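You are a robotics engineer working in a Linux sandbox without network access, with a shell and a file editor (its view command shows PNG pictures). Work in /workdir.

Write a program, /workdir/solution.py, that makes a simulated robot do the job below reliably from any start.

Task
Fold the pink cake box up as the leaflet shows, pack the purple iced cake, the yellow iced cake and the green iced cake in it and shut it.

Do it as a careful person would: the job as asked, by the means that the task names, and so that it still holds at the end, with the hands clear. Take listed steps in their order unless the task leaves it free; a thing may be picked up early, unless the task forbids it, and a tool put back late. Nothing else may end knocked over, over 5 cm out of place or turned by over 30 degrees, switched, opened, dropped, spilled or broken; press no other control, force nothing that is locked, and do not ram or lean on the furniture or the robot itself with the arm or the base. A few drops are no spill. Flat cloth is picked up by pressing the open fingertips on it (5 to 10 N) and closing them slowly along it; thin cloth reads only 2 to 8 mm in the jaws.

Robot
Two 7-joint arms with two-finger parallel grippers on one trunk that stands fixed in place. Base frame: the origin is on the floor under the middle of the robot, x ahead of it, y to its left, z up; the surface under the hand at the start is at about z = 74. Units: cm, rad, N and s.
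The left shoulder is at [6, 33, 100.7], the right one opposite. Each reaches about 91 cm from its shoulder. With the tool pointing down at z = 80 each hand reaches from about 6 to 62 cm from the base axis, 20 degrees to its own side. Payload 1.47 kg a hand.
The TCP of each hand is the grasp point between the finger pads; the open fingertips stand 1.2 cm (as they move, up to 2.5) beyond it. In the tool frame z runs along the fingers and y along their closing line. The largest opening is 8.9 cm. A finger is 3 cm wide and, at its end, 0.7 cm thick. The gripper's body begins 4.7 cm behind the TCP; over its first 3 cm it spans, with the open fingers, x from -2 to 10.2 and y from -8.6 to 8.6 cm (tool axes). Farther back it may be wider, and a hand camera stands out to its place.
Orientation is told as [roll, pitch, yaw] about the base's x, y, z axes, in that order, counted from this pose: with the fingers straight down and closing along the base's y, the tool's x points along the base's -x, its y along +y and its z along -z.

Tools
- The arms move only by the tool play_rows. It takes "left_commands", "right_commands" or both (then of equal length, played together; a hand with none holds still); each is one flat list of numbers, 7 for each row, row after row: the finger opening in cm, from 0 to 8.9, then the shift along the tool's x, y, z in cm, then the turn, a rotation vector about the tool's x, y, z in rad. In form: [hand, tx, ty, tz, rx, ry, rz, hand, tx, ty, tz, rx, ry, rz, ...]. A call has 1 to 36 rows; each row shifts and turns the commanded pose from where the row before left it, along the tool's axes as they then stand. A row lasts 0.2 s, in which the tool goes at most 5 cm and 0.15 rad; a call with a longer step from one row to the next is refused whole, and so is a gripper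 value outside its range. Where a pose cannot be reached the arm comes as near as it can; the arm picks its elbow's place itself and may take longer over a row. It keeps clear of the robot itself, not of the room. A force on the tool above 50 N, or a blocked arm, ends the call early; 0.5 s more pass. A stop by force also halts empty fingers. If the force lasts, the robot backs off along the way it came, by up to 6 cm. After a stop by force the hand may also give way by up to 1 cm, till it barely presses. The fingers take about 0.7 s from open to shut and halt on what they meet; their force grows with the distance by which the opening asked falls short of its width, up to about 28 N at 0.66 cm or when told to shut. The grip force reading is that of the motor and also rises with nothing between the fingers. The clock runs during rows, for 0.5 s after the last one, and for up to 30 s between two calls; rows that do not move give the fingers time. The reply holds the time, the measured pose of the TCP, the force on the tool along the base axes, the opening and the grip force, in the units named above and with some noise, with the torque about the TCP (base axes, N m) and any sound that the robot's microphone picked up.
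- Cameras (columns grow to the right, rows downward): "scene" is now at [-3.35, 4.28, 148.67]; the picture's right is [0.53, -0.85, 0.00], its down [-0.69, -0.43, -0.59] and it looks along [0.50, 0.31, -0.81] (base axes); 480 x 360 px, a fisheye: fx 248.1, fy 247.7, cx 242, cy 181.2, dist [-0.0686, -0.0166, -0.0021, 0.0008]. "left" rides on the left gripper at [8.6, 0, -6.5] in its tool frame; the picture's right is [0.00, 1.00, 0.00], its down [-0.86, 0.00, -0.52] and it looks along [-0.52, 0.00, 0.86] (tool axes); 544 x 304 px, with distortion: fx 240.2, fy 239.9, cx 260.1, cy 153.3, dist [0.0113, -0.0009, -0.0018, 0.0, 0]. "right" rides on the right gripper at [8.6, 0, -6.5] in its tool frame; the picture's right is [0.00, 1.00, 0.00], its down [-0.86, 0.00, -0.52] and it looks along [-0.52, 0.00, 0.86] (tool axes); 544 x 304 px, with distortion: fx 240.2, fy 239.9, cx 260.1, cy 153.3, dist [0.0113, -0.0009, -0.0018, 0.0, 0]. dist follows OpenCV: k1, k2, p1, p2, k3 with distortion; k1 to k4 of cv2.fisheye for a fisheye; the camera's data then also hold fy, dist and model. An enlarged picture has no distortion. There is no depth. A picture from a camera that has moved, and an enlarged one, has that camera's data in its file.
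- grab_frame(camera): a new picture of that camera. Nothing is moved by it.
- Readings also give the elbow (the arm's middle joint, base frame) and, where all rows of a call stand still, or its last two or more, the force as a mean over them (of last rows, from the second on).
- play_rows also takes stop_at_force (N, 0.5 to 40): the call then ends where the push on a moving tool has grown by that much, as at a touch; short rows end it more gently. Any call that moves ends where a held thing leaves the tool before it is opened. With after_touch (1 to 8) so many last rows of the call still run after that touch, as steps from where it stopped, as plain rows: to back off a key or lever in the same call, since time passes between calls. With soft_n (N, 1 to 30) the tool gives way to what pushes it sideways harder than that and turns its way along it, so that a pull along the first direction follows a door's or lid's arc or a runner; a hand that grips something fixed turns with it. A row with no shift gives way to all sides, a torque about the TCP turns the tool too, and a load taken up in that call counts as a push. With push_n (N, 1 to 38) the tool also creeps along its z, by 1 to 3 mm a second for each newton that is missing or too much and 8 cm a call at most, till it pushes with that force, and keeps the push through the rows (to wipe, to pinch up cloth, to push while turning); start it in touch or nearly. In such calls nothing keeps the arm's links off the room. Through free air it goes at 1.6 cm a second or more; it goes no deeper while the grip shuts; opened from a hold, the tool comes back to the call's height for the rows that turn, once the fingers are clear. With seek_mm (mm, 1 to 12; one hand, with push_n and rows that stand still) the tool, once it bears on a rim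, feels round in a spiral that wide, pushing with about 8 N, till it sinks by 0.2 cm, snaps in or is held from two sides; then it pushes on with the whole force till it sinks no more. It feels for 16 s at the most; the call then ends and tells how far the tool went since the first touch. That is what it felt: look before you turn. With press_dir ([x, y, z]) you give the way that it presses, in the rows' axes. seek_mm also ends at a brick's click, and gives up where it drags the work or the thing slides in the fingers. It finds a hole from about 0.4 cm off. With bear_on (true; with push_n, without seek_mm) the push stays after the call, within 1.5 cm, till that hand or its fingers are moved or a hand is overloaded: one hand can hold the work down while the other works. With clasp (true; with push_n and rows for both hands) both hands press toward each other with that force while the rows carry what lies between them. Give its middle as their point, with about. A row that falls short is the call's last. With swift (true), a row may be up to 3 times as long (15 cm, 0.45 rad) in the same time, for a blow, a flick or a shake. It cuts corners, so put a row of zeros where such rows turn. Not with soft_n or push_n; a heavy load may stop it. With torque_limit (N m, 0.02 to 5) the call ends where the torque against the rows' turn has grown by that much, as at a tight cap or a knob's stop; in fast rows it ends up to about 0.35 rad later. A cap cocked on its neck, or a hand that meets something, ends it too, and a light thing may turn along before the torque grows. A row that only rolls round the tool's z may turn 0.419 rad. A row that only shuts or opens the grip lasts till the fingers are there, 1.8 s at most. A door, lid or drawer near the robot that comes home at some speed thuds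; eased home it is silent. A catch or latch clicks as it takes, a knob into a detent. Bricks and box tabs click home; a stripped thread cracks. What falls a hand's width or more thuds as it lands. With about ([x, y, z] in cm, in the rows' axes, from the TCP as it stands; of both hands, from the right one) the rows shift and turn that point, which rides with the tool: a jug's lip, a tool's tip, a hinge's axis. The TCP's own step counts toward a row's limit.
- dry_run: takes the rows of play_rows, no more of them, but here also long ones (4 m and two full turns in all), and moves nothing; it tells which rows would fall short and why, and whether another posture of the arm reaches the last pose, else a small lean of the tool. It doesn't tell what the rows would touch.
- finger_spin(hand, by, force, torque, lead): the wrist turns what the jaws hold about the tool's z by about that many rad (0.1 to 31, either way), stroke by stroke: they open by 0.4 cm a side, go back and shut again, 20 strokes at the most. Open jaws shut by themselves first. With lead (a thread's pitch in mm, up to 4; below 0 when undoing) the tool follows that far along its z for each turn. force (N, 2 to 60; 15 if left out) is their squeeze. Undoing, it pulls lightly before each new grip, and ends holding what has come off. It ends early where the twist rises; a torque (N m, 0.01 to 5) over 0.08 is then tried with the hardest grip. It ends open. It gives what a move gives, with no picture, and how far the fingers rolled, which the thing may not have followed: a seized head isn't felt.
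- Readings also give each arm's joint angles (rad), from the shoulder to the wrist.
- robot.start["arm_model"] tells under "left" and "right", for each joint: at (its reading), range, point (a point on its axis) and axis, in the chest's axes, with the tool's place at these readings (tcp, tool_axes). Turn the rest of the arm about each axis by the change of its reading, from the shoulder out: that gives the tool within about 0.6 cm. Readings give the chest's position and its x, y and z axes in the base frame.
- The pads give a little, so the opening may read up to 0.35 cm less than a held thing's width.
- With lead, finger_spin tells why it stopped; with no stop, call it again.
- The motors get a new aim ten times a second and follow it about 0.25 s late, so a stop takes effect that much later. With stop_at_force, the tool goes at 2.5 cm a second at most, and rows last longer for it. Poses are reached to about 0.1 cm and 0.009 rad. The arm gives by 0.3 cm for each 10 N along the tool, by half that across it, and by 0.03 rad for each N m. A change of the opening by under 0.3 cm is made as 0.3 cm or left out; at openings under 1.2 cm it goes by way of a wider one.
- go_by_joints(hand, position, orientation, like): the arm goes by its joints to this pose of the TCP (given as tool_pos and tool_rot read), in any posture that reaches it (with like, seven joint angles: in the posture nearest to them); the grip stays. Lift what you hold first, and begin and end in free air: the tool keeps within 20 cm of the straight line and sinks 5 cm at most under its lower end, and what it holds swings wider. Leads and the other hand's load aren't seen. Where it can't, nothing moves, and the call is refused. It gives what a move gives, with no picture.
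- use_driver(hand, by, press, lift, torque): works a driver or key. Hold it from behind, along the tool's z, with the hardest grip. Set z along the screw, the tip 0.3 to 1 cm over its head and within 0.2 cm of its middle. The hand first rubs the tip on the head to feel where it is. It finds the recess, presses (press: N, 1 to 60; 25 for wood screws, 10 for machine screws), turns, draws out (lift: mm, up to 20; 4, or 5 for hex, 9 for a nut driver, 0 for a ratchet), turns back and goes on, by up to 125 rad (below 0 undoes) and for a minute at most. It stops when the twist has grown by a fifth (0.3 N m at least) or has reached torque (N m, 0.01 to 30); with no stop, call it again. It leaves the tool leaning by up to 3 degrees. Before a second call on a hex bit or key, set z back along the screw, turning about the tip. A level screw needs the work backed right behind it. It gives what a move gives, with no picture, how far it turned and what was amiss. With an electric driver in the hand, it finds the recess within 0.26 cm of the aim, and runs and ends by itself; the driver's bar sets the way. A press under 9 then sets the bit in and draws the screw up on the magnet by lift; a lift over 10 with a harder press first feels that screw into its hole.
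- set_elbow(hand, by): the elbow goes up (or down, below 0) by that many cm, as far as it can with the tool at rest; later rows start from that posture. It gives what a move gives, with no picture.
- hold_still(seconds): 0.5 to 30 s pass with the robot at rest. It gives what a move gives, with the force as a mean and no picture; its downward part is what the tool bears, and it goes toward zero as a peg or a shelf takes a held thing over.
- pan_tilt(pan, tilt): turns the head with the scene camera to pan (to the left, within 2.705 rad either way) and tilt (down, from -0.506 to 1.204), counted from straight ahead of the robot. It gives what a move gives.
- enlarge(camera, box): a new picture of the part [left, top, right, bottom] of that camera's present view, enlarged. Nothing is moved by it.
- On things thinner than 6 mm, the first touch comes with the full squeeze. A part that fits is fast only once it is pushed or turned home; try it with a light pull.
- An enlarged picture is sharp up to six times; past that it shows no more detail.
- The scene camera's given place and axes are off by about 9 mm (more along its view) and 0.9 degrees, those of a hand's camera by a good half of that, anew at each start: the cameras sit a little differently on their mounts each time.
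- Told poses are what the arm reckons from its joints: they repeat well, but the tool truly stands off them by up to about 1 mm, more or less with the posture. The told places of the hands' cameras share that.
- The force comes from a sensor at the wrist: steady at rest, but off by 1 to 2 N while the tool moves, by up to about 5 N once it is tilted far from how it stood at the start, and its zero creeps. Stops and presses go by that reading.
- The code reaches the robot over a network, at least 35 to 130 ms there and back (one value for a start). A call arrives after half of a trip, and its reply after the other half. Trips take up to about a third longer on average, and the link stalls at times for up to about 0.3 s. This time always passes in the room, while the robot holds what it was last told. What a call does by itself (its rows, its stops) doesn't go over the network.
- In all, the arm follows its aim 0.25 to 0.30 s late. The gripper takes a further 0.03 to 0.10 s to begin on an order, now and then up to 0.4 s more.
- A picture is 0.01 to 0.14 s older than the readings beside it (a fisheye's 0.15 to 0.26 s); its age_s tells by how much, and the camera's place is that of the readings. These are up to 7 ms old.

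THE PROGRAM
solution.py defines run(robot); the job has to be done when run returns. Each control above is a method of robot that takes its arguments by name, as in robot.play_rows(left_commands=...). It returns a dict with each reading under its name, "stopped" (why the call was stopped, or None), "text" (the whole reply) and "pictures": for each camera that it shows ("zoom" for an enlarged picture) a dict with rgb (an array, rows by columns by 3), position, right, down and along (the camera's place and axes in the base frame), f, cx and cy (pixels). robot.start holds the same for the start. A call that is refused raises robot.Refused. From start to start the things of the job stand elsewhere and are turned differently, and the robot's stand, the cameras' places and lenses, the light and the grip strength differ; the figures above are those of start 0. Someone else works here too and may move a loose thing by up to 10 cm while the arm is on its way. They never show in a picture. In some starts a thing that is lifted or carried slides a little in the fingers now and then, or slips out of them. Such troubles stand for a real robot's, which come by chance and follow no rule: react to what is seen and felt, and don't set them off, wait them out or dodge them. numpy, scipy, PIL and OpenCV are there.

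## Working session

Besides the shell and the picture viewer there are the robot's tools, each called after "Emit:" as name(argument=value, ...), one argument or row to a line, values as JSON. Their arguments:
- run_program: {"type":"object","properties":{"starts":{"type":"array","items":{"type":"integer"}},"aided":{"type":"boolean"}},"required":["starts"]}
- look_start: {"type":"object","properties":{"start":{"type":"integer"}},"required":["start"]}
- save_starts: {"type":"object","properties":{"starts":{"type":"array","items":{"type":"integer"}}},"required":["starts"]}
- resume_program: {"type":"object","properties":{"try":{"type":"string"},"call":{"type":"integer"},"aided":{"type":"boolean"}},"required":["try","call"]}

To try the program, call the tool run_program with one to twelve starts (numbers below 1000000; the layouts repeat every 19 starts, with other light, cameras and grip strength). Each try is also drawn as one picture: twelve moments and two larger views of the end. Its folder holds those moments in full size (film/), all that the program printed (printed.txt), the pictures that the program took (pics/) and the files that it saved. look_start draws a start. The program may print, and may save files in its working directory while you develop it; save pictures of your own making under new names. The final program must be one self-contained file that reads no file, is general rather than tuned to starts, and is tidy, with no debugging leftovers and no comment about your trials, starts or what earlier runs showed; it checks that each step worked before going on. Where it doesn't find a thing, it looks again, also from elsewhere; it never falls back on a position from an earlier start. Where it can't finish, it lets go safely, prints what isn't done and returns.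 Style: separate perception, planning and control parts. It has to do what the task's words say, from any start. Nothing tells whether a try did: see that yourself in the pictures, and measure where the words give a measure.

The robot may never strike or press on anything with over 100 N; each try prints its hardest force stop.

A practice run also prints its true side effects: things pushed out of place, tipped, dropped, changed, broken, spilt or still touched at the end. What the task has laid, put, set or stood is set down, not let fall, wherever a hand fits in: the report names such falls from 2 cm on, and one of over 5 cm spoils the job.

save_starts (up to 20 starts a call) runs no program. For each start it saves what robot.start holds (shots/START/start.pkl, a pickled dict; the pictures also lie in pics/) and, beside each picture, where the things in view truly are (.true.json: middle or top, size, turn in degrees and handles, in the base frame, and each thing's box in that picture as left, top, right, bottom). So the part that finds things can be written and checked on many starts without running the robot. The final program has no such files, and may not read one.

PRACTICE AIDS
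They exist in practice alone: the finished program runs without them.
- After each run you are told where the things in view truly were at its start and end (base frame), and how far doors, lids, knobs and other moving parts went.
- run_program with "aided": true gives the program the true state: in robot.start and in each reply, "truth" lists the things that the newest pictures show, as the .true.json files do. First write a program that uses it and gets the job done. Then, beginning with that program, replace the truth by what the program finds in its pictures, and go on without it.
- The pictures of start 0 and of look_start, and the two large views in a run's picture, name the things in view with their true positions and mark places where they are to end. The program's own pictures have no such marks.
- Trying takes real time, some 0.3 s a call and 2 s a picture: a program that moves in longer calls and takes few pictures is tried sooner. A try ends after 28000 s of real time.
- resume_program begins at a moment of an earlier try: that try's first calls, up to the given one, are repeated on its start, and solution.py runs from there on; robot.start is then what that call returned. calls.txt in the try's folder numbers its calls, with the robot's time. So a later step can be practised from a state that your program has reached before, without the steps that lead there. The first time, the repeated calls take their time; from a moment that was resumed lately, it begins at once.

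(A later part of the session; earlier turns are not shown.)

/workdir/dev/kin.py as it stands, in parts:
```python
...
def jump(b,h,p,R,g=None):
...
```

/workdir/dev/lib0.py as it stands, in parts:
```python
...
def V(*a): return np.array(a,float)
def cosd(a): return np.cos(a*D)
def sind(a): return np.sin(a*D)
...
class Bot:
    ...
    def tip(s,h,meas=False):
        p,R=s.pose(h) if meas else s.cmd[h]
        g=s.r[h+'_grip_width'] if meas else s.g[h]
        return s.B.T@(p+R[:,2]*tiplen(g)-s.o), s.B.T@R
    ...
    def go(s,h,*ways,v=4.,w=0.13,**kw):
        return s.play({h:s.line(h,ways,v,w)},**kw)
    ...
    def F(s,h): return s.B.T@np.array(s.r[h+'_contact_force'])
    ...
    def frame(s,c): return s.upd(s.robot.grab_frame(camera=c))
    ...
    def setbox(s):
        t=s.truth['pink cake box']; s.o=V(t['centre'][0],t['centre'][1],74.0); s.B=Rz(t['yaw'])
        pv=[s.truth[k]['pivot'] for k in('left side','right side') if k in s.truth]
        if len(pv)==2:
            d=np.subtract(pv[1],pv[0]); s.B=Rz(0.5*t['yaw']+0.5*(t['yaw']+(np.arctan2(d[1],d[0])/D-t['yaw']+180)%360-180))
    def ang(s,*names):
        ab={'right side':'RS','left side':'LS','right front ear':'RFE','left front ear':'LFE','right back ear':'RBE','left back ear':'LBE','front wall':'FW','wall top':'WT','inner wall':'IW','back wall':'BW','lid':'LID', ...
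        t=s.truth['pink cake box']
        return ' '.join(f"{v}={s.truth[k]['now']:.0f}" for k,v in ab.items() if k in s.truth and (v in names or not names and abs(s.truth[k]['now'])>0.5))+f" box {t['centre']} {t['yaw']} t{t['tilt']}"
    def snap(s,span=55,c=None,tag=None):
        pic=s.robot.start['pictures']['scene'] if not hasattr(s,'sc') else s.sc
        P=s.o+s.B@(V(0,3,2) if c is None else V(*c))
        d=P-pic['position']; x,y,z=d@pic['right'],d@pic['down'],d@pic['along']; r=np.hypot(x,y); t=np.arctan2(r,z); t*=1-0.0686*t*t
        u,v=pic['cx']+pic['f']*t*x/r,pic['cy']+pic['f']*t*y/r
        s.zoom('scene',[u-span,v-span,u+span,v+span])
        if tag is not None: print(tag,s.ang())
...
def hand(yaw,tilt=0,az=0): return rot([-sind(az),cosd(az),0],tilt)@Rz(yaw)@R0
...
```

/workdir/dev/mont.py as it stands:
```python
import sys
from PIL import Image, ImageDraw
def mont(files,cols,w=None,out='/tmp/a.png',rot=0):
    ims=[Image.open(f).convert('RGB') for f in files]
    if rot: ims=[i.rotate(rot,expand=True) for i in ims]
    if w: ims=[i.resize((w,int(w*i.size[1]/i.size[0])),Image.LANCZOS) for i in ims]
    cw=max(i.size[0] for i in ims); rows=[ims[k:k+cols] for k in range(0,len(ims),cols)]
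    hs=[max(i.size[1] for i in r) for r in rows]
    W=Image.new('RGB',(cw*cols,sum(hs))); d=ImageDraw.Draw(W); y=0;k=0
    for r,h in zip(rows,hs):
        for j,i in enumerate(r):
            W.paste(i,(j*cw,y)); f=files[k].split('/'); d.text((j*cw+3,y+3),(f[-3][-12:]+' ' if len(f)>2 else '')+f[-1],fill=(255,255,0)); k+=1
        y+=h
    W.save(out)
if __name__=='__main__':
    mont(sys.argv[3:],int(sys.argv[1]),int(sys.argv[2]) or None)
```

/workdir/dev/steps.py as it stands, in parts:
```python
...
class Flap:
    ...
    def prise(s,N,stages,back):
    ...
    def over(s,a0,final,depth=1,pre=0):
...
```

```bash
cd /workdir; cat dev/steps.py; cat dev/kin.py; cat dev/mk.sh; cat dev/e9.py; cat dev/e12.py
```

```text
def near(a,lo): return (a-lo)%180+lo
def turn(b,h,p,y0,y1,g=None):
    n=int(abs(y1-y0)/60)+1; q=b.tip(h)[0]
    b.go(h,*[(q+(V(*p)-q)*i/n,hand(y0+(y1-y0)*i/n),b.g[h] if g is None else g) for i in range(1,n+1)])
def cyaw(b,h):
    y=yawof(b.B@b.tip(h)[1]); return y-360 if y>20 else y
def move_cake(b,h,name,to):
    b.frame('scene'); t=b.truth[name]; c=V(*t['centre'][:2],0); y=near(t['yaw'],-280)
    jump(b,h,c+V(0,0,10),hand(y),7); b.frame(h); c=V(*b.truth[name]['centre'][:2],0)
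    b.go(h,(c+V(0,0,4),),(c+V(0,0,0.5),),(None,None,3.7)); b.wait(0.6)
    b.go(h,(c+V(0,0,1.5),),(V(*to,1.5),),(V(*to,0.5),),(None,None,6),(V(*to,12),))
def hold(b,h,p,R,f=25):
    jump(b,h,(*p,9),R,0); b.go(h,(V(*p,1.6),R,0))
    b.go(h,(V(*p,0),),v=0.3,stop_at_force=3)
    b.play({h:[b.cmd[h]+(0,)]*5},push_n=f,bear_on=True,press_dir=list(b.cmd[h][1].T@V(0,0,-1)))
def drag(b,to,yaw):
    b.frame('scene'); t=b.truth['pink cake box']; c=V(*t['centre'][:2],0); a=t['yaw']
    pts={L:V(-10.9,8.7,0),Rr:V(10.9,-9,0)}; z={}; y=-180-(yaw-a)/2
    for h in (L,Rr):
        p=c+Rz(a)@pts[h]; jump(b,h,p+V(0,0,8),hand(y),0); b.go(h,(p+V(0,0,1),)); b.go(h,(p-V(0,0,0.5),),v=0.3,stop_at_force=3); z[h]=b.tip(h)[0][2]-0.3
    ways={h:[(c+(V(*to,0)-c)*k+Rz(a+(yaw-a)*k)@pts[h]+V(0,0,z[h]),hand(y+(yaw-a)*k)) for k in np.linspace(0,1,30)] for h in (L,Rr)}
    b.both(ways[L],ways[Rr]); b.show(L); b.show(Rr); print(z,b.r['left_joint angles'],b.r['right_joint angles'])
    b.both(*[[(b.tip(h)[0]+V(0,0,12),)] for h in (L,Rr)]); b.frame('scene'); print(b.ang())
def flap(b,h,H,u,Lp,yaw,final,N=13,name=None,first=55):
    H=V(*H,0); u=V(*u,0); Z=V(0,0,1); az=np.arctan2(u[1],u[0])/D; g=3.5
    R=hand(yaw,4,az); ax=R[:,1]*np.sign(R[:,1]@u); o=-ax*g/2
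    def at(r,z): return H+u*r+Z*z+o
    def where(): 
        p=b.tip(h,1)[0]-o-H; return V(p@u,p[2])
    jump(b,h,at(Lp+0.7,8),R,g); b.go(h,(at(Lp+0.7,0.8),R,g))
    b.go(h,(at(Lp+0.7,-0.6),),v=0.2,stop_at_force=2); z0=where()[1]
    b.go(h,(at(Lp+0.7,z0-0.1),),(at(Lp-0.7,z0-0.1),),v=0.4); e=where()[0]; print('edge',e,z0,b.F(h))
    ways=[(at(e-N/9,z0-0.1),)]
    for a in [np.arcsin(z/Lp)/D for z in (0.02,0.12,0.25,0.45,0.7,1.0)]+list(np.linspace(np.arcsin(1.4/Lp)/D,first,7)):
        T=min(a*0.35,4.5)
        ways.append((at(e+Lp*(cosd(a)-1)+(-N*cosd(a)-T*sind(a))/9,z0+Lp*sind(a)+(-N*sind(a)+T*cosd(a))/20),))
    b.go(h,*ways); b.snap(); print('lift',where(),b.F(h),b.ang(name))
    b.go(h,(at(Lp*cosd(first)+0.5,Lp*sind(first)),),(at(Lp+0.6,Lp*0.5),),(at(Lp+0.6,0.5),),v=1); b.snap(); print('rel',b.ang(name))
    ways=[]; r=Lp-1
    for a in list(range(20,final,10))+[final]:
        ways.append((at(Lp*cosd(a),Lp*sind(a)-1) if a<=90 else at(r*cosd(a)+0.1*sind(a),r*sind(a)+0.1-0.1*cosd(a)),))
    b.go(h,*ways,v=0.8); b.snap(); w=where(); print('over',w,np.arctan2(w[1]-0.1,w[0])/D,b.F(h),b.ang(name))
    b.go(h,*ways[::-1][1:7],(at(2,Lp),),(at(2,8),),v=1); b.snap(); print('rest',b.ang())
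Z=V(0,0,1)
def clear(b,h):
    p,R=b.tip(h,1); b.go(h,(b.tip(h)[0]+Z*3,),v=1); b.go(h,(b.tip(h)[0]-R[:,2]*5+Z*5,))
def away(b,h):
    s=1 if h==L else -1
    if b.tip(h)[0][2]<12: clear(b,h)
    jump(b,h,(-3,s*22+2,18),hand(-180))
def hold(b,h,p,R,f=30,pre=(0,0)):
    jump(b,h,(*p,12),R,0); b.go(h,(V(*p,1.4),R,0),(None,),(None,)); F0=b.F(h)
    b.go(h,(V(*p,0),),v=0.2,stop_at_force=3)
    kw=dict(bear_on=True,press_dir=list(b.cmd[h][1].T@V(0,0,-1))); d=V(0,0,0)
    for k,n in enumerate((12,f,f,f)):
        b.play({h:b.line(h,[(b.tip(h)[0]+d,)]+[(None,)]*3,v=0.3)},push_n=n,**kw)
        F=b.F(h)-F0; e=F[:2]*(f/max(F[2],8) if k==0 else 1)-pre; print('hold',F,b.tip(h,1)[0])
        if k and np.linalg.norm(e)<2: break
        d=V(*e/16,0)
class Flap:
    def __init__(s,b,h,H,u,Lp,yaw,name,lean=10):
        s.b,s.h,s.Lp,s.name=b,h,Lp,name; s.H=V(*H,0); s.u=V(*u,0); s.g=3.
        s.R=hand(yaw,lean,np.arctan2(u[1],u[0])/D); s.o=-s.R[:,1]*np.sign(s.R[:,1]@s.u)*s.g/2
    def at(s,r,z): return (s.H+s.u*r+Z*z+s.o,s.R,s.g)
    def where(s,meas=1):
        p=s.b.tip(s.h,meas)[0]-s.o-s.H; return V(p@s.u,p[2])
    def prise(s,N,stages,back):
        b,h,Lp,at,u=s.b,s.h,s.Lp,s.at,s.u
        jump(b,h,*at(Lp+0.7,10)); b.go(h,at(Lp+0.7,0.7),(None,)); F0=s.F0=b.F(h)
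        b.go(h,at(Lp+0.7,-0.6),v=0.2,stop_at_force=2); z0=s.z0=s.where()[1]
        b.go(h,at(Lp+0.7,z0-0.05),at(Lp-0.6,z0-0.05),v=0.4); e=s.where()[0]; print('edge',e,z0,b.F(h))
        s.H=s.H+u*(e+0.15-Lp); r=s.where(0)[0]; a0=0
        arc=lambda r,a: at(r*cosd(a),z0-0.05+r*sind(a)+min(a,12)*0.02)
        for a1 in stages:
            f=(b.F(h)-F0)@(u*cosd(a0)+Z*sind(a0)); print(' ',a0,round(f,1),round(r,2),end='')
            if f<2: print('SLIP'); return False
            r-=np.clip((N-f)/16,-0.4,0.4)
            b.go(h,*[arc(r,a) for a in np.linspace(a0,a1,4)]); a0=a1
        b.snap(); print('lift',s.where(),b.F(h),b.ang(*s.name))
        b.go(h,*[arc(r+(Lp-0.1-r)*t**3,a0+(back-a0)*t) for t in np.linspace(0.1,1,10)],at(Lp+0.7,Lp*sind(back)),at(Lp+0.7,z0+0.1),v=0.6)
        b.snap(); print('down',b.ang(*s.name)); return True
    def over(s,a0,final,depth=1,pre=0):
        b,h,Lp,at=s.b,s.h,s.Lp,s.at; ways=[]; r=Lp-1
        for a in list(range(a0,final,6 if Lp>5 else 10))+[final]:
            q=Lp-pre*np.clip((50-a)/20,0,1); d=min(1,depth+max(0,a-40)/30)
            ways.append(at(q*cosd(a)+0.18*d,max(q*sind(a)-d,s.z0+0.1)) if a<=80 else at(r*cosd(a)+0.15*sind(a),r*sind(a)+0.14-0.15*cosd(a)))
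        n=len(ways)
        for k in range(4):
            b.go(h,*ways[k*n//4:(k+1)*n//4],v=0.8); b.snap(); print('over',s.where(),b.F(h),b.ang(*s.name))
        b.go(h,*[w for w in ways[::-1][1:] if (w[0]-s.H-s.o)@s.u<Lp*0.7],at(Lp*0.75,r*0.8),at(Lp*0.75,max(10,Lp+3)),v=1); b.snap(); print('rest',b.ang())
def ear(b,h,sx,sy,sig,yaw,final=150,r=3.4,z=2.8,name=None):
    R=hand(yaw); H=V(sx*8.65,sy*6.4,0.14); e1=V(sx*cosd(sig),0,sind(sig)); n=V(-sx*sind(sig),0,cosd(sig))
    def at(be,gap=0):
        d=V(0,sy*cosd(be),0)+sind(be)*n; out=V(0,sy*sind(be),0)-cosd(be)*n
        t=4.15 if out[2]<0 else np.clip((z-H[2]-r*d[2])/e1[2],0.4,4.15)
        P=H+d*r+e1*t; m=V(out[0],out[1],0); m/=np.linalg.norm(m)
        return V(P[0],P[1],z)+m*(0.14+gap+1.5*abs(m@R[:,0])+0.65*abs(m@R[:,1]))
    jump(b,h,at(0,1.3)+Z*8,R,0); b.go(h,(at(0,1.3),))
    ways=[(at(a),) for a in list(range(0,final,15))+[final]]
    b.go(h,*ways,v=1.2); b.snap(); print('ear',b.F(h),b.ang())
    b.go(h,*ways[::-1][1:-3],(at(45)+Z*8,),v=1.5); b.snap(); print('rest',b.ang())
class Kin:
    def __init__(s,start,h):
        m=start['arm_model'][h]; C=np.array(start['chest axes']).T; c=np.array(start['chest position'])
        s.q0=np.array(m['at']); s.lo,s.hi=np.array(m['range']).T
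        s.P=np.array(m['point'])@C.T+c; A=np.array(m['axis'])@C.T; s.A=A/np.linalg.norm(A,axis=1)[:,None]
        s.tcp=C@np.array(m['tcp'])+c; s.R=Rot.from_matrix(C@np.array(m['tool_axes']).T).as_matrix()
        s.K=np.array([[[0,-a[2],a[1]],[a[2],0,-a[0]],[-a[1],a[0],0]] for a in s.A]); s.K2=s.K@s.K
    def fk(s,q):
        d=np.asarray(q)-s.q0; E=np.eye(3)+np.sin(d)[:,None,None]*s.K+(1-np.cos(d))[:,None,None]*s.K2
        R=np.eye(3); t=np.zeros(3); P=np.zeros((7,3)); A=np.zeros((7,3))
        for i in range(7):
            P[i]=R@s.P[i]+t; A[i]=R@s.A[i]; R=R@E[i]; t=P[i]-R@s.P[i]
        return R@s.tcp+t,R@s.R,P,A
    def swivel(s,P):
        n=P[4]-P[0]; n/=np.linalg.norm(n); up=V(0,0,1)-n*n[2]; up/=np.linalg.norm(up); e=P[3]-P[0]
        return np.arctan2(e@np.cross(up,n),e@up)
    def ik(s,p,R,q,swivel=None,it=60):
        q=np.array(q,float)
        for _ in range(it):
            t,S,P,A=s.fk(q)
            e=np.r_[(p-t)/30,Rot.from_matrix(R@S.T).as_rotvec()]
            J=np.vstack([np.cross(A,t-P).T/30,A.T])
            if swivel is not None:
                w=s.swivel(P); row=[(s.swivel(s.fk(q+1e-4*np.eye(7)[i])[2])-w)/1e-4 if i<4 else 0 for i in range(7)]
                e=np.r_[e,swivel-w]; J=np.vstack([J,row])
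            if np.abs(e).max()<1e-3: return q
            dq=J.T@np.linalg.solve(J@J.T+1e-4*np.eye(len(e)),e); q+=dq*min(1,0.5/np.abs(dq).max())
        return None
    def posture(s,p,R,now,wall=99,sw=(0,-20,20,-40)):
        best=(1e9,None); w=p-R[:,2]*24-s.P[0]; az=np.arctan2(w[1],w[0])
        for a in sw:
            for j5,j6 in ((0,0.9),(0,-0.7),(1.4,0.7),(-1.4,0.7)):
                q=s.ik(p,R,[az*s.A[0,2],0.4,0,1.9,j5,j6,0],a*D,30)
                if q is None: continue
                q=(q+np.pi)%(2*np.pi)-np.pi; m=min((q-s.lo).min(),(s.hi-q).min()); P=s.fk(q)[2]
                if m<0.05: continue
                c=abs(a)/40+6*max(0,0.5-m)+0.3*abs(q[4])+0.1*np.abs(q-now).sum()+3*max(0,0.4-abs(q[5]))+max(0,P[2:,1].max()+12-wall)
                if c<best[0]: best=(c,q)
        return best[1]
def jump(b,h,p,R,g=None):
    if not hasattr(b,'K'): b.K={k:Kin(ARM,k) for k in(L,Rr)}
    if g is not None and abs(g-b.g[h])>0.2: b.play({h:[b.cmd[h]+(g,)]})
    R=b.B@R; P=b.o+b.B@V(*p)-R[:,2]*tiplen(b.g[h]); now=np.array(b.r[h+'_joint angles']); K=b.K[h]
    q=K.posture(P,R,now,50)
    if q is None: print('NO POSTURE',h,P); return
    lows=np.array([K.fk(now+(q-now)*t)[0] for t in np.linspace(0,1,15)])
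    r=b.upd(b.robot.go_by_joints(hand=h,position=list(P),orientation=list(Rot.from_matrix(R@R0.T).as_euler('xyz')),like=list(q)))
    b.cmd[h]=(P,R); e=np.abs(np.array(r[h+'_joint angles'])-q).max()
    if e>0.1 or r['stopped'] or lows[:,2].min()<min(lows[0,2],lows[-1,2])-1: print('jump',h,q,r[h+'_joint angles'],r['stopped'],'low',lows[:,2].min(),lows[0,2],lows[-1,2])
    if r['stopped']: b.cmd[h]=b.pose(h)
cd /workdir/dev; cat lib0.py arm.py kin.py steps.py $1 > ../solution.py
def run(robot):
    b=Bot(robot); b.o=V(0,0,74)
    b.sc=b.frame('scene')['pictures']['scene']
    b.setbox(); b.snap(tag='start')
    away(b,Rr)
    hold(b,L,(0,0),hand(-180,40,75),pre=(5,0))
    fold(b,Rr,(-8.65,0),(-1,0),4.3,-270,137,name='LS')
    away(b,Rr); away(b,L); b.snap(); b.setbox()
    hold(b,Rr,(-1,0),hand(-30,45,-120),pre=(-5,0))
    fold(b,L,(8.65,0),(1,0),4.3,-90,137,name='RS')
    ear(b,L,1,1,b.truth['right side']['now'],-90)
    ear(b,L,-1,1,b.truth['left side']['now'],-90)
    away(b,L); away(b,Rr); b.snap(); b.setbox()
    hold(b,L,(0,2.5),hand(-90,22,90))
    ear(b,Rr,1,-1,b.truth['right side']['now'],-270)
    ear(b,Rr,-1,-1,b.truth['left side']['now'],-270)
def run(robot):
    b=Bot(robot); b.o=V(0,0,74); b.g[L]=0
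    b.sc=b.frame('scene')['pictures']['scene']
    b.setbox(); b.snap(tag='start')
    h=Rr; N=('RS','RFE','FW','WT','IW')
    f=Flap(b,h,(0,-11.3),(0,-1),4.5,-180,N)
    if not f.prise(9,(6,16,30,45,62),28): return
    f.over(25,175)
    R=hand(-180)
    b.go(h,(V(0,-11.9,9),R,3),(V(0,-11.9,2.0),),(None,None,0)); b.wait(); b.snap(); print('pinch',b.F(h),b.r['right_grip_width'],b.ang(*N))
    for a in (15,30,45,60):
        b.go(h,(V(0,-6.65-4.95*cosd(a)+1.7*sind(a/3),0.14+4.95*sind(a)+1.7*cosd(a/3)),hand(-180,a/3,90)),v=0.8); b.snap(); print(a,b.F(h),b.ang(*N))
    a=35; b.go(h,(V(0,-6.65-4.95*cosd(a)+1.7*sind(20),0.14+4.95*sind(a)+1.7*cosd(20)),),(None,None,3),v=0.8); b.go(h,(b.tip(h)[0]+V(0,0,7),hand(-180))); b.snap(tag='rest')
```

```bash
cd /workdir; cat >> dev/steps.py <<'EOF'
def dirv(a): return V(-cosd(a),sind(a))
def nrm(a): return V(-sind(a),-cosd(a))
def roofpt(th,psi,s,w=None,off=0.135):
    w=psi/2 if w is None else w
    return V(0,0.135)+4.3*dirv(th)+0.65*dirv(th+w)+s*dirv(th+psi)+off*nrm(th+psi)
def jaws(O,I,yaw=-180):
    d=I-O; m=(O+I)/2
    return (V(0,m[0]-6.65,m[1]),hand(yaw,np.arctan2(d[1],d[0])/D,-90),float(np.linalg.norm(d)))
def outer(O,lam,g): return jaws(V(*O),V(*O)+g*V(cosd(lam),sind(lam)))
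EOF
cat > dev/e13.py <<'EOF'
def run(robot):
    b=Bot(robot); b.o=V(0,0,74); b.g[L]=0
    b.sc=b.frame('scene')['pictures']['scene']
    b.setbox(); b.snap(tag='start')
    h=Rr; N=('RS','LS','RFE','LFE','FW','WT','IW')
    f=Flap(b,h,(0,-11.3),(0,-1),4.5,-180,N)
    if not f.prise(9,(6,16,30,45,62),28): return
    f.over(25,130)
    def rep(tag): b.snap(); print(tag,b.F(h),b.r['right_grip_width'],b.ang(*N))
    jump(b,h,*outer((-10,8),35,7))
    b.go(h,outer((-9,1.2),35,7),outer((-6.2,1.0),35,7),v=1.5); rep('in')
    for th in (10,30,50,70,88):
        r=np.interp(th,(10,50,88),(5.2,4.0,3.0))
        b.go(h,outer(V(0,0.135)+r*dirv(th)+0.135*nrm(th),np.interp(th,(10,88),(35,50)),7),v=0.5); rep(th)
EOF
sh dev/mk.sh e13.py
```

```text
(no output)
```

Emit:
resume_program(
  try="018_start18",
  call=128,
  aided=true,
)

```text
start 18: the program ran to its end; ended at 249 s after 39 calls; force stops 0; side effects: cake box is still touched; cake box roll is still touched; cake box inner is still touched; picture: runs/028_start18/film.png
truly, at the start (base frame, cm): pink cake box middle [47.5, 12.4, 74.1], turned -70.0 degrees; purple iced cake middle [45.3, 31.1, 75.2], turned -51.0 degrees; pink cake box inside top [47.7, 12.4, 74.3], turned -70.0 degrees; yellow iced cake middle [38.7, 41.2, 75.2], turned -82.0 degrees; green iced cake middle [50.7, -7.1, 75.2], turned -174.0 degrees; pink cake box left back ear middle [52.0, 25.5, 74.1], turned to 0.0 degrees (shut 90.0, open 0.0); pink cake box left side middle [43.8, 22.5, 74.1], turned to 0.0 degrees (shut 90.0, open 0.0); pink cake box left lid wing middle [60.5, 27.6, 74.1], turned to 0.0 degrees (shut 90.0, open 0.0); pink cake box right front ear middle [42.8, -0.9, 74.1], turned to -0.0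 degrees (shut 90.0, open 0.0); pink cake box left front ear middle [35.3, 19.4, 74.1], turned to -0.0 degrees (shut 90.0, open 0.0); pink cake box right side middle [51.3, 2.2, 74.1], turned to 0.0 degrees (shut 90.0, open 0.0); pink cake box front wall middle [39.2, 9.3, 74.1], turned to -0.0 degrees (shut 90.0, open 0.0); pink cake box wall top middle [36.9, 8.5, 74.1], turned to -0.0 degrees (shut 90.0, open 0.0); pink cake box inner wall middle [34.6, 7.6, 74.1], turned to 0.0 degrees (shut 90.0, open 0.0); pink cake box right back ear middle [59.5, 5.3, 74.1], turned to 0.0 degrees (shut 90.0, open 0.0); pink cake box back wall middle [55.8, 15.4, 74.1], turned to -0.0 degrees (shut 90.0, open 0.0)
truly, at the end (base frame, cm): pink cake box middle [47.2, 3.0, 74.1], turned 0.0 degrees; purple iced cake middle [47.9, 41.0, 75.2], turned -51.0 degrees; pink cake box inside top [47.2, 3.2, 74.3], turned 0.0 degrees; yellow iced cake middle [38.7, 41.2, 75.2], turned -82.0 degrees; green iced cake middle [30.9, -28.0, 75.2], turned -174.0 degrees; pink cake box inner wall middle [47.2, -2.5, 80.0], turned to 2.7 degrees (shut 90.0, open 0.0); pink cake box wall top middle [47.2, -4.4, 78.5], turned to 66.8 degrees (shut 90.0, open 0.0); pink cake box front wall middle [47.2, -4.2, 76.2], turned to 75.0 degrees (shut 90.0, open 0.0); pink cake box back wall middle [47.3, 11.9, 74.1], turned to 0.2 degrees (shut 90.0, open 0.0); pink cake box right front ear middle [54.4, -3.0, 77.3], turned to 97.5 degrees (shut 90.0, open 0.0); pink cake box left front ear middle [40.1, -2.9, 77.2], turned to 96.7 degrees (shut 90.0, open 0.0); pink cake box left back ear middle [39.9, 9.9, 77.1], turned to 77.6 degrees (shut 90.0, open 0.0); pink cake box right back ear middle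 [54.8, 9.9, 77.1], turned to 77.3 degrees (shut 90.0, open 0.0); pink cake box right side middle [56.9, 3.0, 76.1], turned to 63.2 degrees (shut 90.0, open 0.0); pink cake box left side middle [37.7, 3.1, 76.1], turned to 64.7 degrees (shut 90.0, open 0.0); pink cake box lid middle [47.3, 20.2, 74.2], turned to -0.1 degrees (shut 90.0, open 0.0)
truly, parts that move: pink cake box left back ear turns from 90 (shut) to 0 (open) degrees: 0 at the start, 0 to 77.7 on the way, 77.6 at the end; pink cake box left side turns from 90 (shut) to 0 (open) degrees: 0 at the start, 0 to 64.7 on the way, 64.7 at the end; pink cake box left lid wing turns from 90 (shut) to 0 (open) degrees: 0 at the start, 0 to 0 on the way, 0 at the end; pink cake box right front ear turns from 90 (shut) to 0 (open) degrees: -0 at the start, -0 to 100.8 on the way, 97.5 at the end; pink cake box left front ear turns from 90 (shut) to 0 (open) degrees: -0 at the start, -0 to 100 on the way, 96.7 at the end; pink cake box right side turns from 90 (shut) to 0 (open) degrees: 0 at the start, 0 to 63.2 on the way, 63.2 at the end; pink cake box front wall turns from 90 (shut) to 0 (open) degrees: -0 at the start, -0.1 to 75 on the way, 75 at the end; pink cake box wall top turns from 90 (shut) to 0 (open) degrees: -0 at the start, -0 to 108 on the way, 66.8 at the end
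start RS=62 LS=64 RFE=75 LFE=76 RBE=77 LBE=78 box [47.2, 2.9, 74.1] 0.0 t0
jump right [0.4  0.06 0.   2.3  0.24 0.73 0.23] [0.511, 0.063, -0.106, 2.297, 0.257, 0.726, 0.223] None low 86.74287691781066 87.2206137076661 86.74287691781066
edge 4.326062430703752 0.07932347159503689 [-1.36 -7.11  4.2 ]
  0 7.1 3.92  6 7.6 3.81  16 9.2 3.72  30 10.4 3.74  45 10.6 3.82lift [2.28 3.81] [-1.45 -8.01  4.7 ] RS=62 LS=64 RFE=75 LFE=76 FW=-0 WT=38 IW=17 box [47.2, 3.0, 74.1] -1.0 t0
down RS=62 LS=64 RFE=75 LFE=76 FW=-0 WT=10 IW=2 box [47.2, 3.0, 74.1] -1.0 t0
over [3.68 2.08] [-0.77 -5.6   1.  ] RS=62 LS=64 RFE=75 LFE=76 FW=-0 WT=24 IW=8 box [47.2, 3.0, 74.1] -1.0 t0
over [1.55 3.27] [ 0.72 -4.2   1.  ] RS=62 LS=64 RFE=75 LFE=76 FW=9 WT=40 IW=15 box [47.2, 3.0, 74.1] -1.0 t0
over [-0.47  3.56] [-0.27 -4.6   1.6 ] RS=62 LS=64 RFE=75 LFE=76 FW=10 WT=70 IW=15 box [47.2, 3.0, 74.1] -1.0 t0
over [-1.93  2.87] [ 0.62 -3.8   1.1 ] RS=62 LS=64 RFE=75 LFE=76 FW=6 WT=108 IW=13 box [47.2, 3.0, 74.1] -1.0 t0
rest RS=62 LS=64 RFE=75 LFE=76 RBE=77 LBE=78 FW=1 WT=53 IW=4 box [47.2, 3.0, 74.1] -1.0 t0
in [ 0.1 -0.5 -0.7] 6.99 RS=62 LS=64 RFE=75 LFE=76 FW=1 WT=53 IW=4 box [47.2, 3.0, 74.1] -1.0 t0
10 [ 0.4 -0.7 -0.6] 6.99 RS=62 LS=64 RFE=75 LFE=75 FW=1 WT=53 IW=4 box [47.2, 3.0, 74.1] -1.0 t0
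30 [-0.68 -4.2  -2.5 ] 7.08 RS=62 LS=64 RFE=75 LFE=75 FW=12 WT=70 IW=4 box [47.2, 3.0, 74.1] -1.0 t0
50 [-1.35 -8.11  0.3 ] 7.13 RS=62 LS=64 RFE=75 LFE=75 FW=25 WT=93 IW=5 box [47.2, 3.0, 74.1] -1.0 t0
70 [ -3.24 -10.32   4.6 ] 7.19 RS=63 LS=65 RFE=101 LFE=100 FW=46 WT=100 IW=3 box [47.2, 3.0, 74.1] 0.0 t0
88 [-0.57 -4.6   1.3 ] 7.19 RS=63 LS=65 RFE=98 LFE=97 FW=75 WT=67 IW=3 box [47.2, 3.0, 74.1] 0.0 t0
```

```bash
cd /workdir; ls runs/028_start18/pics | tail -8; python dev/mont.py 3 480 $(ls runs/028_start18/pics/*zoom.png | tail -6); tail -14 runs/028_start18/calls.txt | cut -c1-110
```

```text
197_zoom.json
197_zoom.png
199_zoom.json
199_zoom.png
201_zoom.json
201_zoom.png
203_zoom.json
203_zoom.png
154 238.8 s play_rows
155 240.6 s go_by_joints
156 242.5 s play_rows
157 242.6 s enlarge
158 243.7 s play_rows
159 243.8 s enlarge
160 245.2 s play_rows
161 245.2 s enlarge
162 246.6 s play_rows
163 246.6 s enlarge
164 247.8 s play_rows
165 247.8 s enlarge
166 248.9 s play_rows
167 248.9 s enlarge
```

View /tmp/a.png

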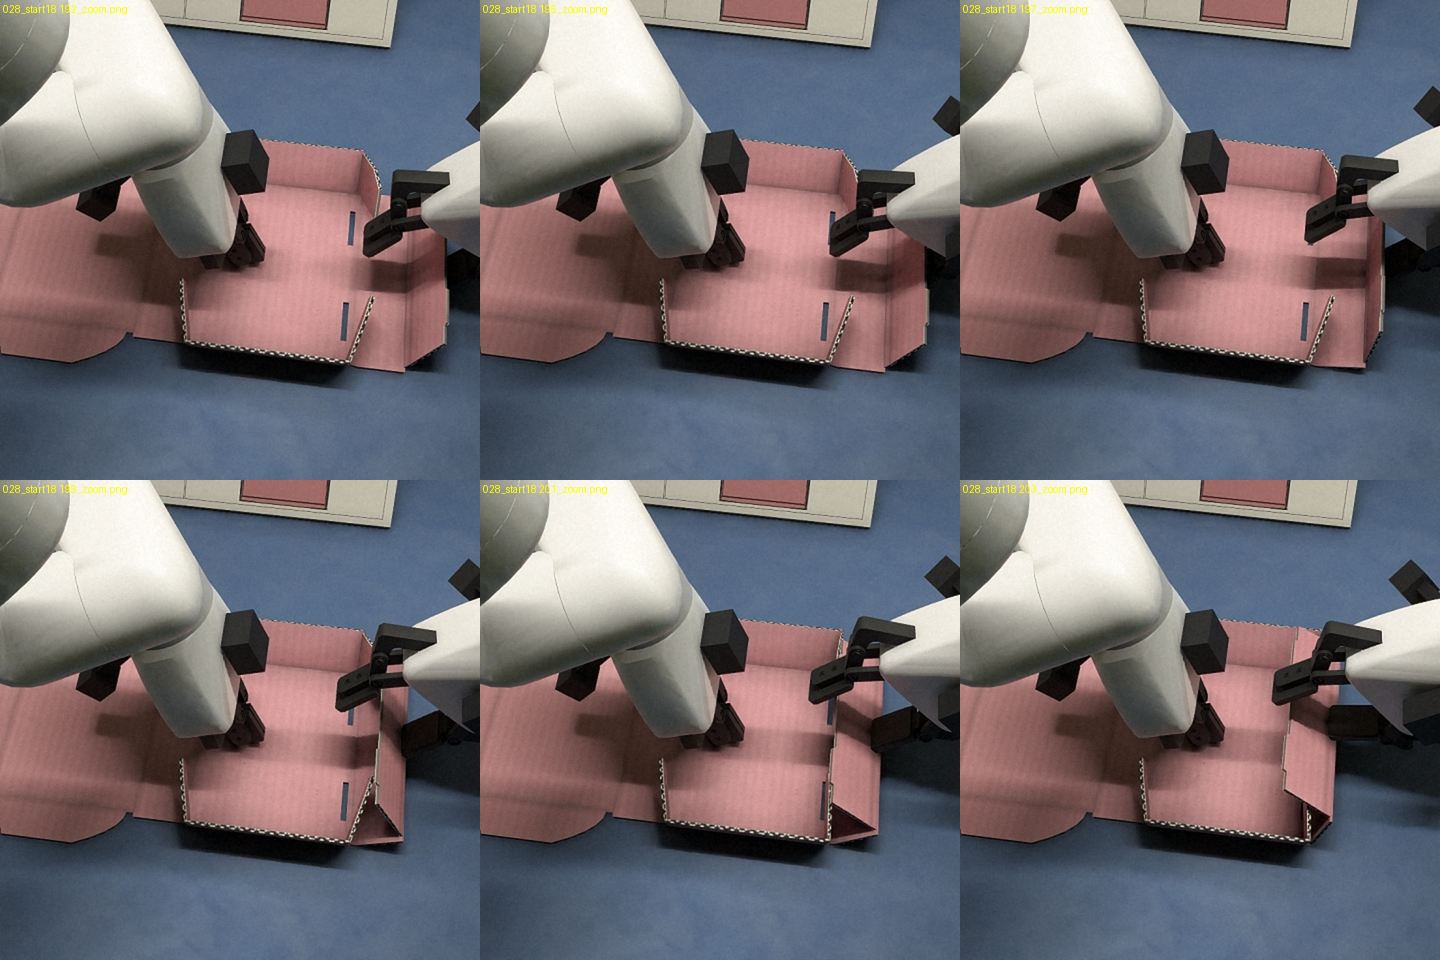

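```bash
cd /workdir; cat > dev/e14.py <<'EOF'
def run(robot):
    b=Bot(robot); b.o=V(0,0,74); b.g[L]=0; b.g[Rr]=7
    b.sc=b.frame('scene')['pictures']['scene']
    b.setbox(); b.snap(tag='start')
    h=Rr; N=('RS','LS','RFE','LFE','FW','WT','IW')
    def rep(tag): b.snap(); print(tag,b.F(h),b.tip(h,1)[0]-b.tip(h)[0],b.r['right_grip_width'],b.ang(*N))
    O=V(0.2,2.8)
    b.go(h,outer(O,55,7),v=0.5); rep('up')
    for psi,s in ((65,3),(80,3),(100,3),(120,2.8),(140,2.6),(160,2.4),(175,2.2)):
        O=V(np.interp(psi,(65,120),(0.1,0.1)),np.interp(psi,(65,175),(2.8,2.3)))
        b.go(h,jaws(O,roofpt(90,psi,s,w=min(psi*0.8,90))),(None,),(None,),v=0.5,w=0.06); rep(psi)
EOF
sh dev/mk.sh e14.py
```

```text
(no output)
```

Emit:
resume_program(
  try="028_start18",
  call=166,
  aided=true,
)

```text
start 18: the program ran to its end; ended at 263 s after 18 calls; force stops 0; side effects: cake box is still touched; cake box inner is still touched; picture: runs/029_start18/film.png
truly, at the start (base frame, cm): pink cake box middle [47.5, 12.4, 74.1], turned -70.0 degrees; purple iced cake middle [45.3, 31.1, 75.2], turned -51.0 degrees; pink cake box inside top [47.7, 12.4, 74.3], turned -70.0 degrees; yellow iced cake middle [38.7, 41.2, 75.2], turned -82.0 degrees; green iced cake middle [50.7, -7.1, 75.2], turned -174.0 degrees; pink cake box left back ear middle [52.0, 25.5, 74.1], turned to 0.0 degrees (shut 90.0, open 0.0); pink cake box left side middle [43.8, 22.5, 74.1], turned to 0.0 degrees (shut 90.0, open 0.0); pink cake box left lid wing middle [60.5, 27.6, 74.1], turned to 0.0 degrees (shut 90.0, open 0.0); pink cake box right front ear middle [42.8, -0.9, 74.1], turned to -0.0 degrees (shut 90.0, open 0.0); pink cake box left front ear middle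 [35.3, 19.4, 74.1], turned to -0.0 degrees (shut 90.0, open 0.0); pink cake box right side middle [51.3, 2.2, 74.1], turned to 0.0 degrees (shut 90.0, open 0.0); pink cake box front wall middle [39.2, 9.3, 74.1], turned to -0.0 degrees (shut 90.0, open 0.0); pink cake box wall top middle [36.9, 8.5, 74.1], turned to -0.0 degrees (shut 90.0, open 0.0); pink cake box inner wall middle [34.6, 7.6, 74.1], turned to 0.0 degrees (shut 90.0, open 0.0); pink cake box right back ear middle [59.5, 5.3, 74.1], turned to 0.0 degrees (shut 90.0, open 0.0); pink cake box back wall middle [55.8, 15.4, 74.1], turned to -0.0 degrees (shut 90.0, open 0.0)
truly, at the end (base frame, cm): pink cake box middle [47.2, 3.0, 74.1], turned 0.0 degrees; purple iced cake middle [47.9, 41.0, 75.2], turned -51.0 degrees; pink cake box inside top [47.2, 3.2, 74.3], turned 0.0 degrees; yellow iced cake middle [38.7, 41.2, 75.2], turned -82.0 degrees; green iced cake middle [30.9, -28.0, 75.2], turned -174.0 degrees; pink cake box inner wall middle [47.2, -3.6, 78.4], turned to 10.7 degrees (shut 90.0, open 0.0); pink cake box wall top middle [47.2, -5.9, 77.7], turned to 102.6 degrees (shut 90.0, open 0.0); pink cake box front wall middle [47.2, -5.0, 75.9], turned to 52.1 degrees (shut 90.0, open 0.0); pink cake box back wall middle [47.3, 11.9, 74.1], turned to 0.2 degrees (shut 90.0, open 0.0); pink cake box right front ear middle [53.4, -2.6, 76.5], turned to 106.3 degrees (shut 90.0, open 0.0); pink cake box left front ear middle [41.0, -2.6, 76.5], turned to 104.5 degrees (shut 90.0, open 0.0); pink cake box right back ear middle [53.7, 9.9, 76.5], turned to 77.3 degrees (shut 90.0, open 0.0); pink cake box left back ear middle [40.8, 9.9, 76.4], turned to 77.6 degrees (shut 90.0, open 0.0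); pink cake box right side middle [56.1, 3.0, 76.3], turned to 85.2 degrees (shut 90.0, open 0.0); pink cake box left side middle [38.4, 3.1, 76.3], turned to 85.8 degrees (shut 90.0, open 0.0); pink cake box lid middle [47.3, 20.2, 74.2], turned to -0.1 degrees (shut 90.0, open 0.0)
truly, parts that move: pink cake box left back ear turns from 90 (shut) to 0 (open) degrees: 0 at the start, 0 to 77.7 on the way, 77.6 at the end; pink cake box left side turns from 90 (shut) to 0 (open) degrees: 0 at the start, 0 to 85.8 on the way, 85.8 at the end; pink cake box left lid wing turns from 90 (shut) to 0 (open) degrees: 0 at the start, 0 to 0 on the way, 0 at the end; pink cake box right front ear turns from 90 (shut) to 0 (open) degrees: -0 at the start, -0 to 113.2 on the way, 106.3 at the end; pink cake box left front ear turns from 90 (shut) to 0 (open) degrees: -0 at the start, -0 to 111.7 on the way, 104.5 at the end; pink cake box right side turns from 90 (shut) to 0 (open) degrees: 0 at the start, 0 to 85.2 on the way, 85.2 at the end; pink cake box front wall turns from 90 (shut) to 0 (open) degrees: -0 at the start, -0.1 to 79.2 on the way, 52.1 at the end; pink cake box wall top turns from 90 (shut) to 0 (open) degrees: -0 at the start, -0 to 108 on the way, 102.6 at the end
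start RS=63 LS=65 RFE=98 LFE=97 RBE=77 LBE=78 FW=75 WT=67 IW=3 box [47.2, 3.0, 74.1] 0.0 t0
up [ 0.51 -4.4   0.7 ] [ 0.06 -0.08  0.07] 7.19 RS=63 LS=65 RFE=100 LFE=100 FW=79 WT=62 IW=3 box [47.2, 3.0, 74.1] 0.0 t0
65 [-3.88 -6.11 12.8 ] [0.08 0.02 0.68] 5.25 RS=64 LS=66 RFE=101 LFE=100 FW=78 WT=65 IW=4 box [47.2, 3.0, 74.1] 0.0 t0
80 [ 0.3 -1.5  6.9] [0.08 0.23 0.41] 4.55 RS=70 LS=71 RFE=108 LFE=106 FW=72 WT=80 IW=6 box [47.2, 3.0, 74.1] 0.0 t0
100 [-1.1 -0.6 10. ] [0.09 0.38 0.68] 4.12 RS=73 LS=74 RFE=113 LFE=112 FW=73 WT=83 IW=7 box [47.2, 3.0, 74.1] 0.0 t0
120 [-0.8  1.3  9.3] [0.12 0.45 0.6 ] 3.39 RS=76 LS=77 RFE=112 LFE=110 FW=67 WT=88 IW=9 box [47.2, 3.0, 74.1] 0.0 t0
140 [-1.31  1.8   9.3 ] [0.1  0.6  0.65] 2.84 RS=78 LS=79 RFE=111 LFE=109 FW=63 WT=93 IW=10 box [47.2, 3.0, 74.1] 0.0 t0
160 [-0.11  1.9   9.7 ] [0.1  0.57 0.62] 2.84 RS=83 LS=84 RFE=112 LFE=110 FW=60 WT=98 IW=10 box [47.2, 3.0, 74.1] 0.0 t0
175 [0.2 1.1 8.2] [0.1  0.48 0.48] 2.84 RS=85 LS=86 RFE=106 LFE=104 FW=52 WT=103 IW=11 box [47.2, 3.0, 74.1] 0.0 t0
```

```bash
cd /workdir; cat > dev/crop.py <<'EOF'
import sys,cv2,numpy as np
cols=int(sys.argv[1]); l,t,r,b=map(int,sys.argv[2].split(',')); k=float(sys.argv[3]); ims=[]
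for f in sys.argv[4:]:
    im=cv2.imread(f)[t:b,l:r]; im=(255*(im/255.)**0.7).astype('uint8'); im=cv2.resize(im,None,fx=k,fy=k,interpolation=cv2.INTER_CUBIC); cv2.putText(im,f.split('/')[-1][:3],(2,12),0,0.4,(0,255,255)); ims.append(im)
while len(ims)%cols: ims.append(ims[0]*0)
cv2.imwrite('/tmp/a.png',np.vstack([np.hstack(ims[i:i+cols]) for i in range(0,len(ims),cols)]))
EOF
python dev/crop.py 4 280,130,480,400 1.6 $(ls runs/029_start18/pics/*zoom.png | tail -8)
```

```text
(no output)
```

View /tmp/a.png

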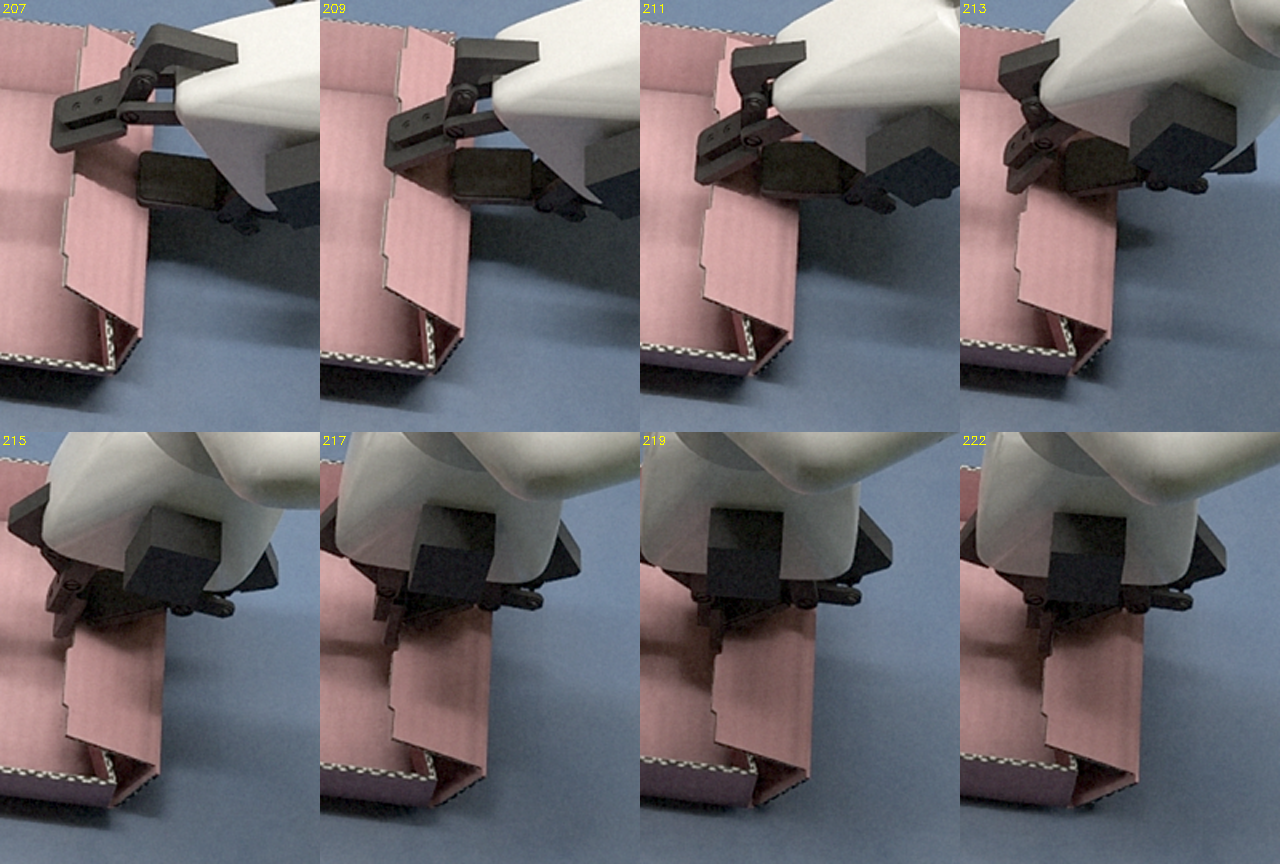

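```bash
cd /workdir; cat > dev/e14.py <<'EOF'
def run(robot):
    b=Bot(robot); b.o=V(0,0,74); b.g[L]=0; b.g[Rr]=3
    b.sc=b.frame('scene')['pictures']['scene']
    b.setbox(); b.snap(tag='start')
    h=Rr; N=('RS','RFE','FW','WT','IW')
    def rep(tag): b.snap(); print(tag,b.F(h),b.tip(h,1)[0]-b.tip(h)[0],b.r['right_grip_width'],b.ang(*N)[:-28])
    C=V(0,0.135); G=7.5
    jump(b,h,*outer((-10,8),40,G))
    b.go(h,outer((-9,0.65),40,G),outer((-4.6,0.65),40,G),v=1); rep('in')
    b.go(h,*[outer(C+4.55*dirv(a),40-a/4,G) for a in (10,20,30,40,50,60)],v=0.5); rep('lift')
    b.go(h,*[outer(C+r*dirv(a),40-a/4,G) for a,r in ((45,4.6),(30,4.8),(20,5.3),(8,5.3))],v=0.8); rep('rest')
    for th,r,lam in ((8,4,35),(25,3.5,35),(45,3.2,35),(70,3.2,40),(100,3.2,50)):
        O=C+r*dirv(th)+0.135*nrm(th); b.go(h,outer(O,lam,G),v=0.5); rep(th)
    for psi,s in ((70,2.8),(85,2.8),(100,2.8),(120,2.8),(140,2.6),(160,2.4),(175,2.2)):
        th=np.interp(psi,(70,140),(98,92)); O=C+np.interp(psi,(100,175),(3.2,2.3))*dirv(th)+0.135*nrm(th)
        b.go(h,jaws(O,roofpt(th-4,psi,s,w=min(psi*0.85,90))),(None,),(None,),v=0.5,w=0.06); rep(psi)
EOF
sh dev/mk.sh e14.py
```

```text
(no output)
```

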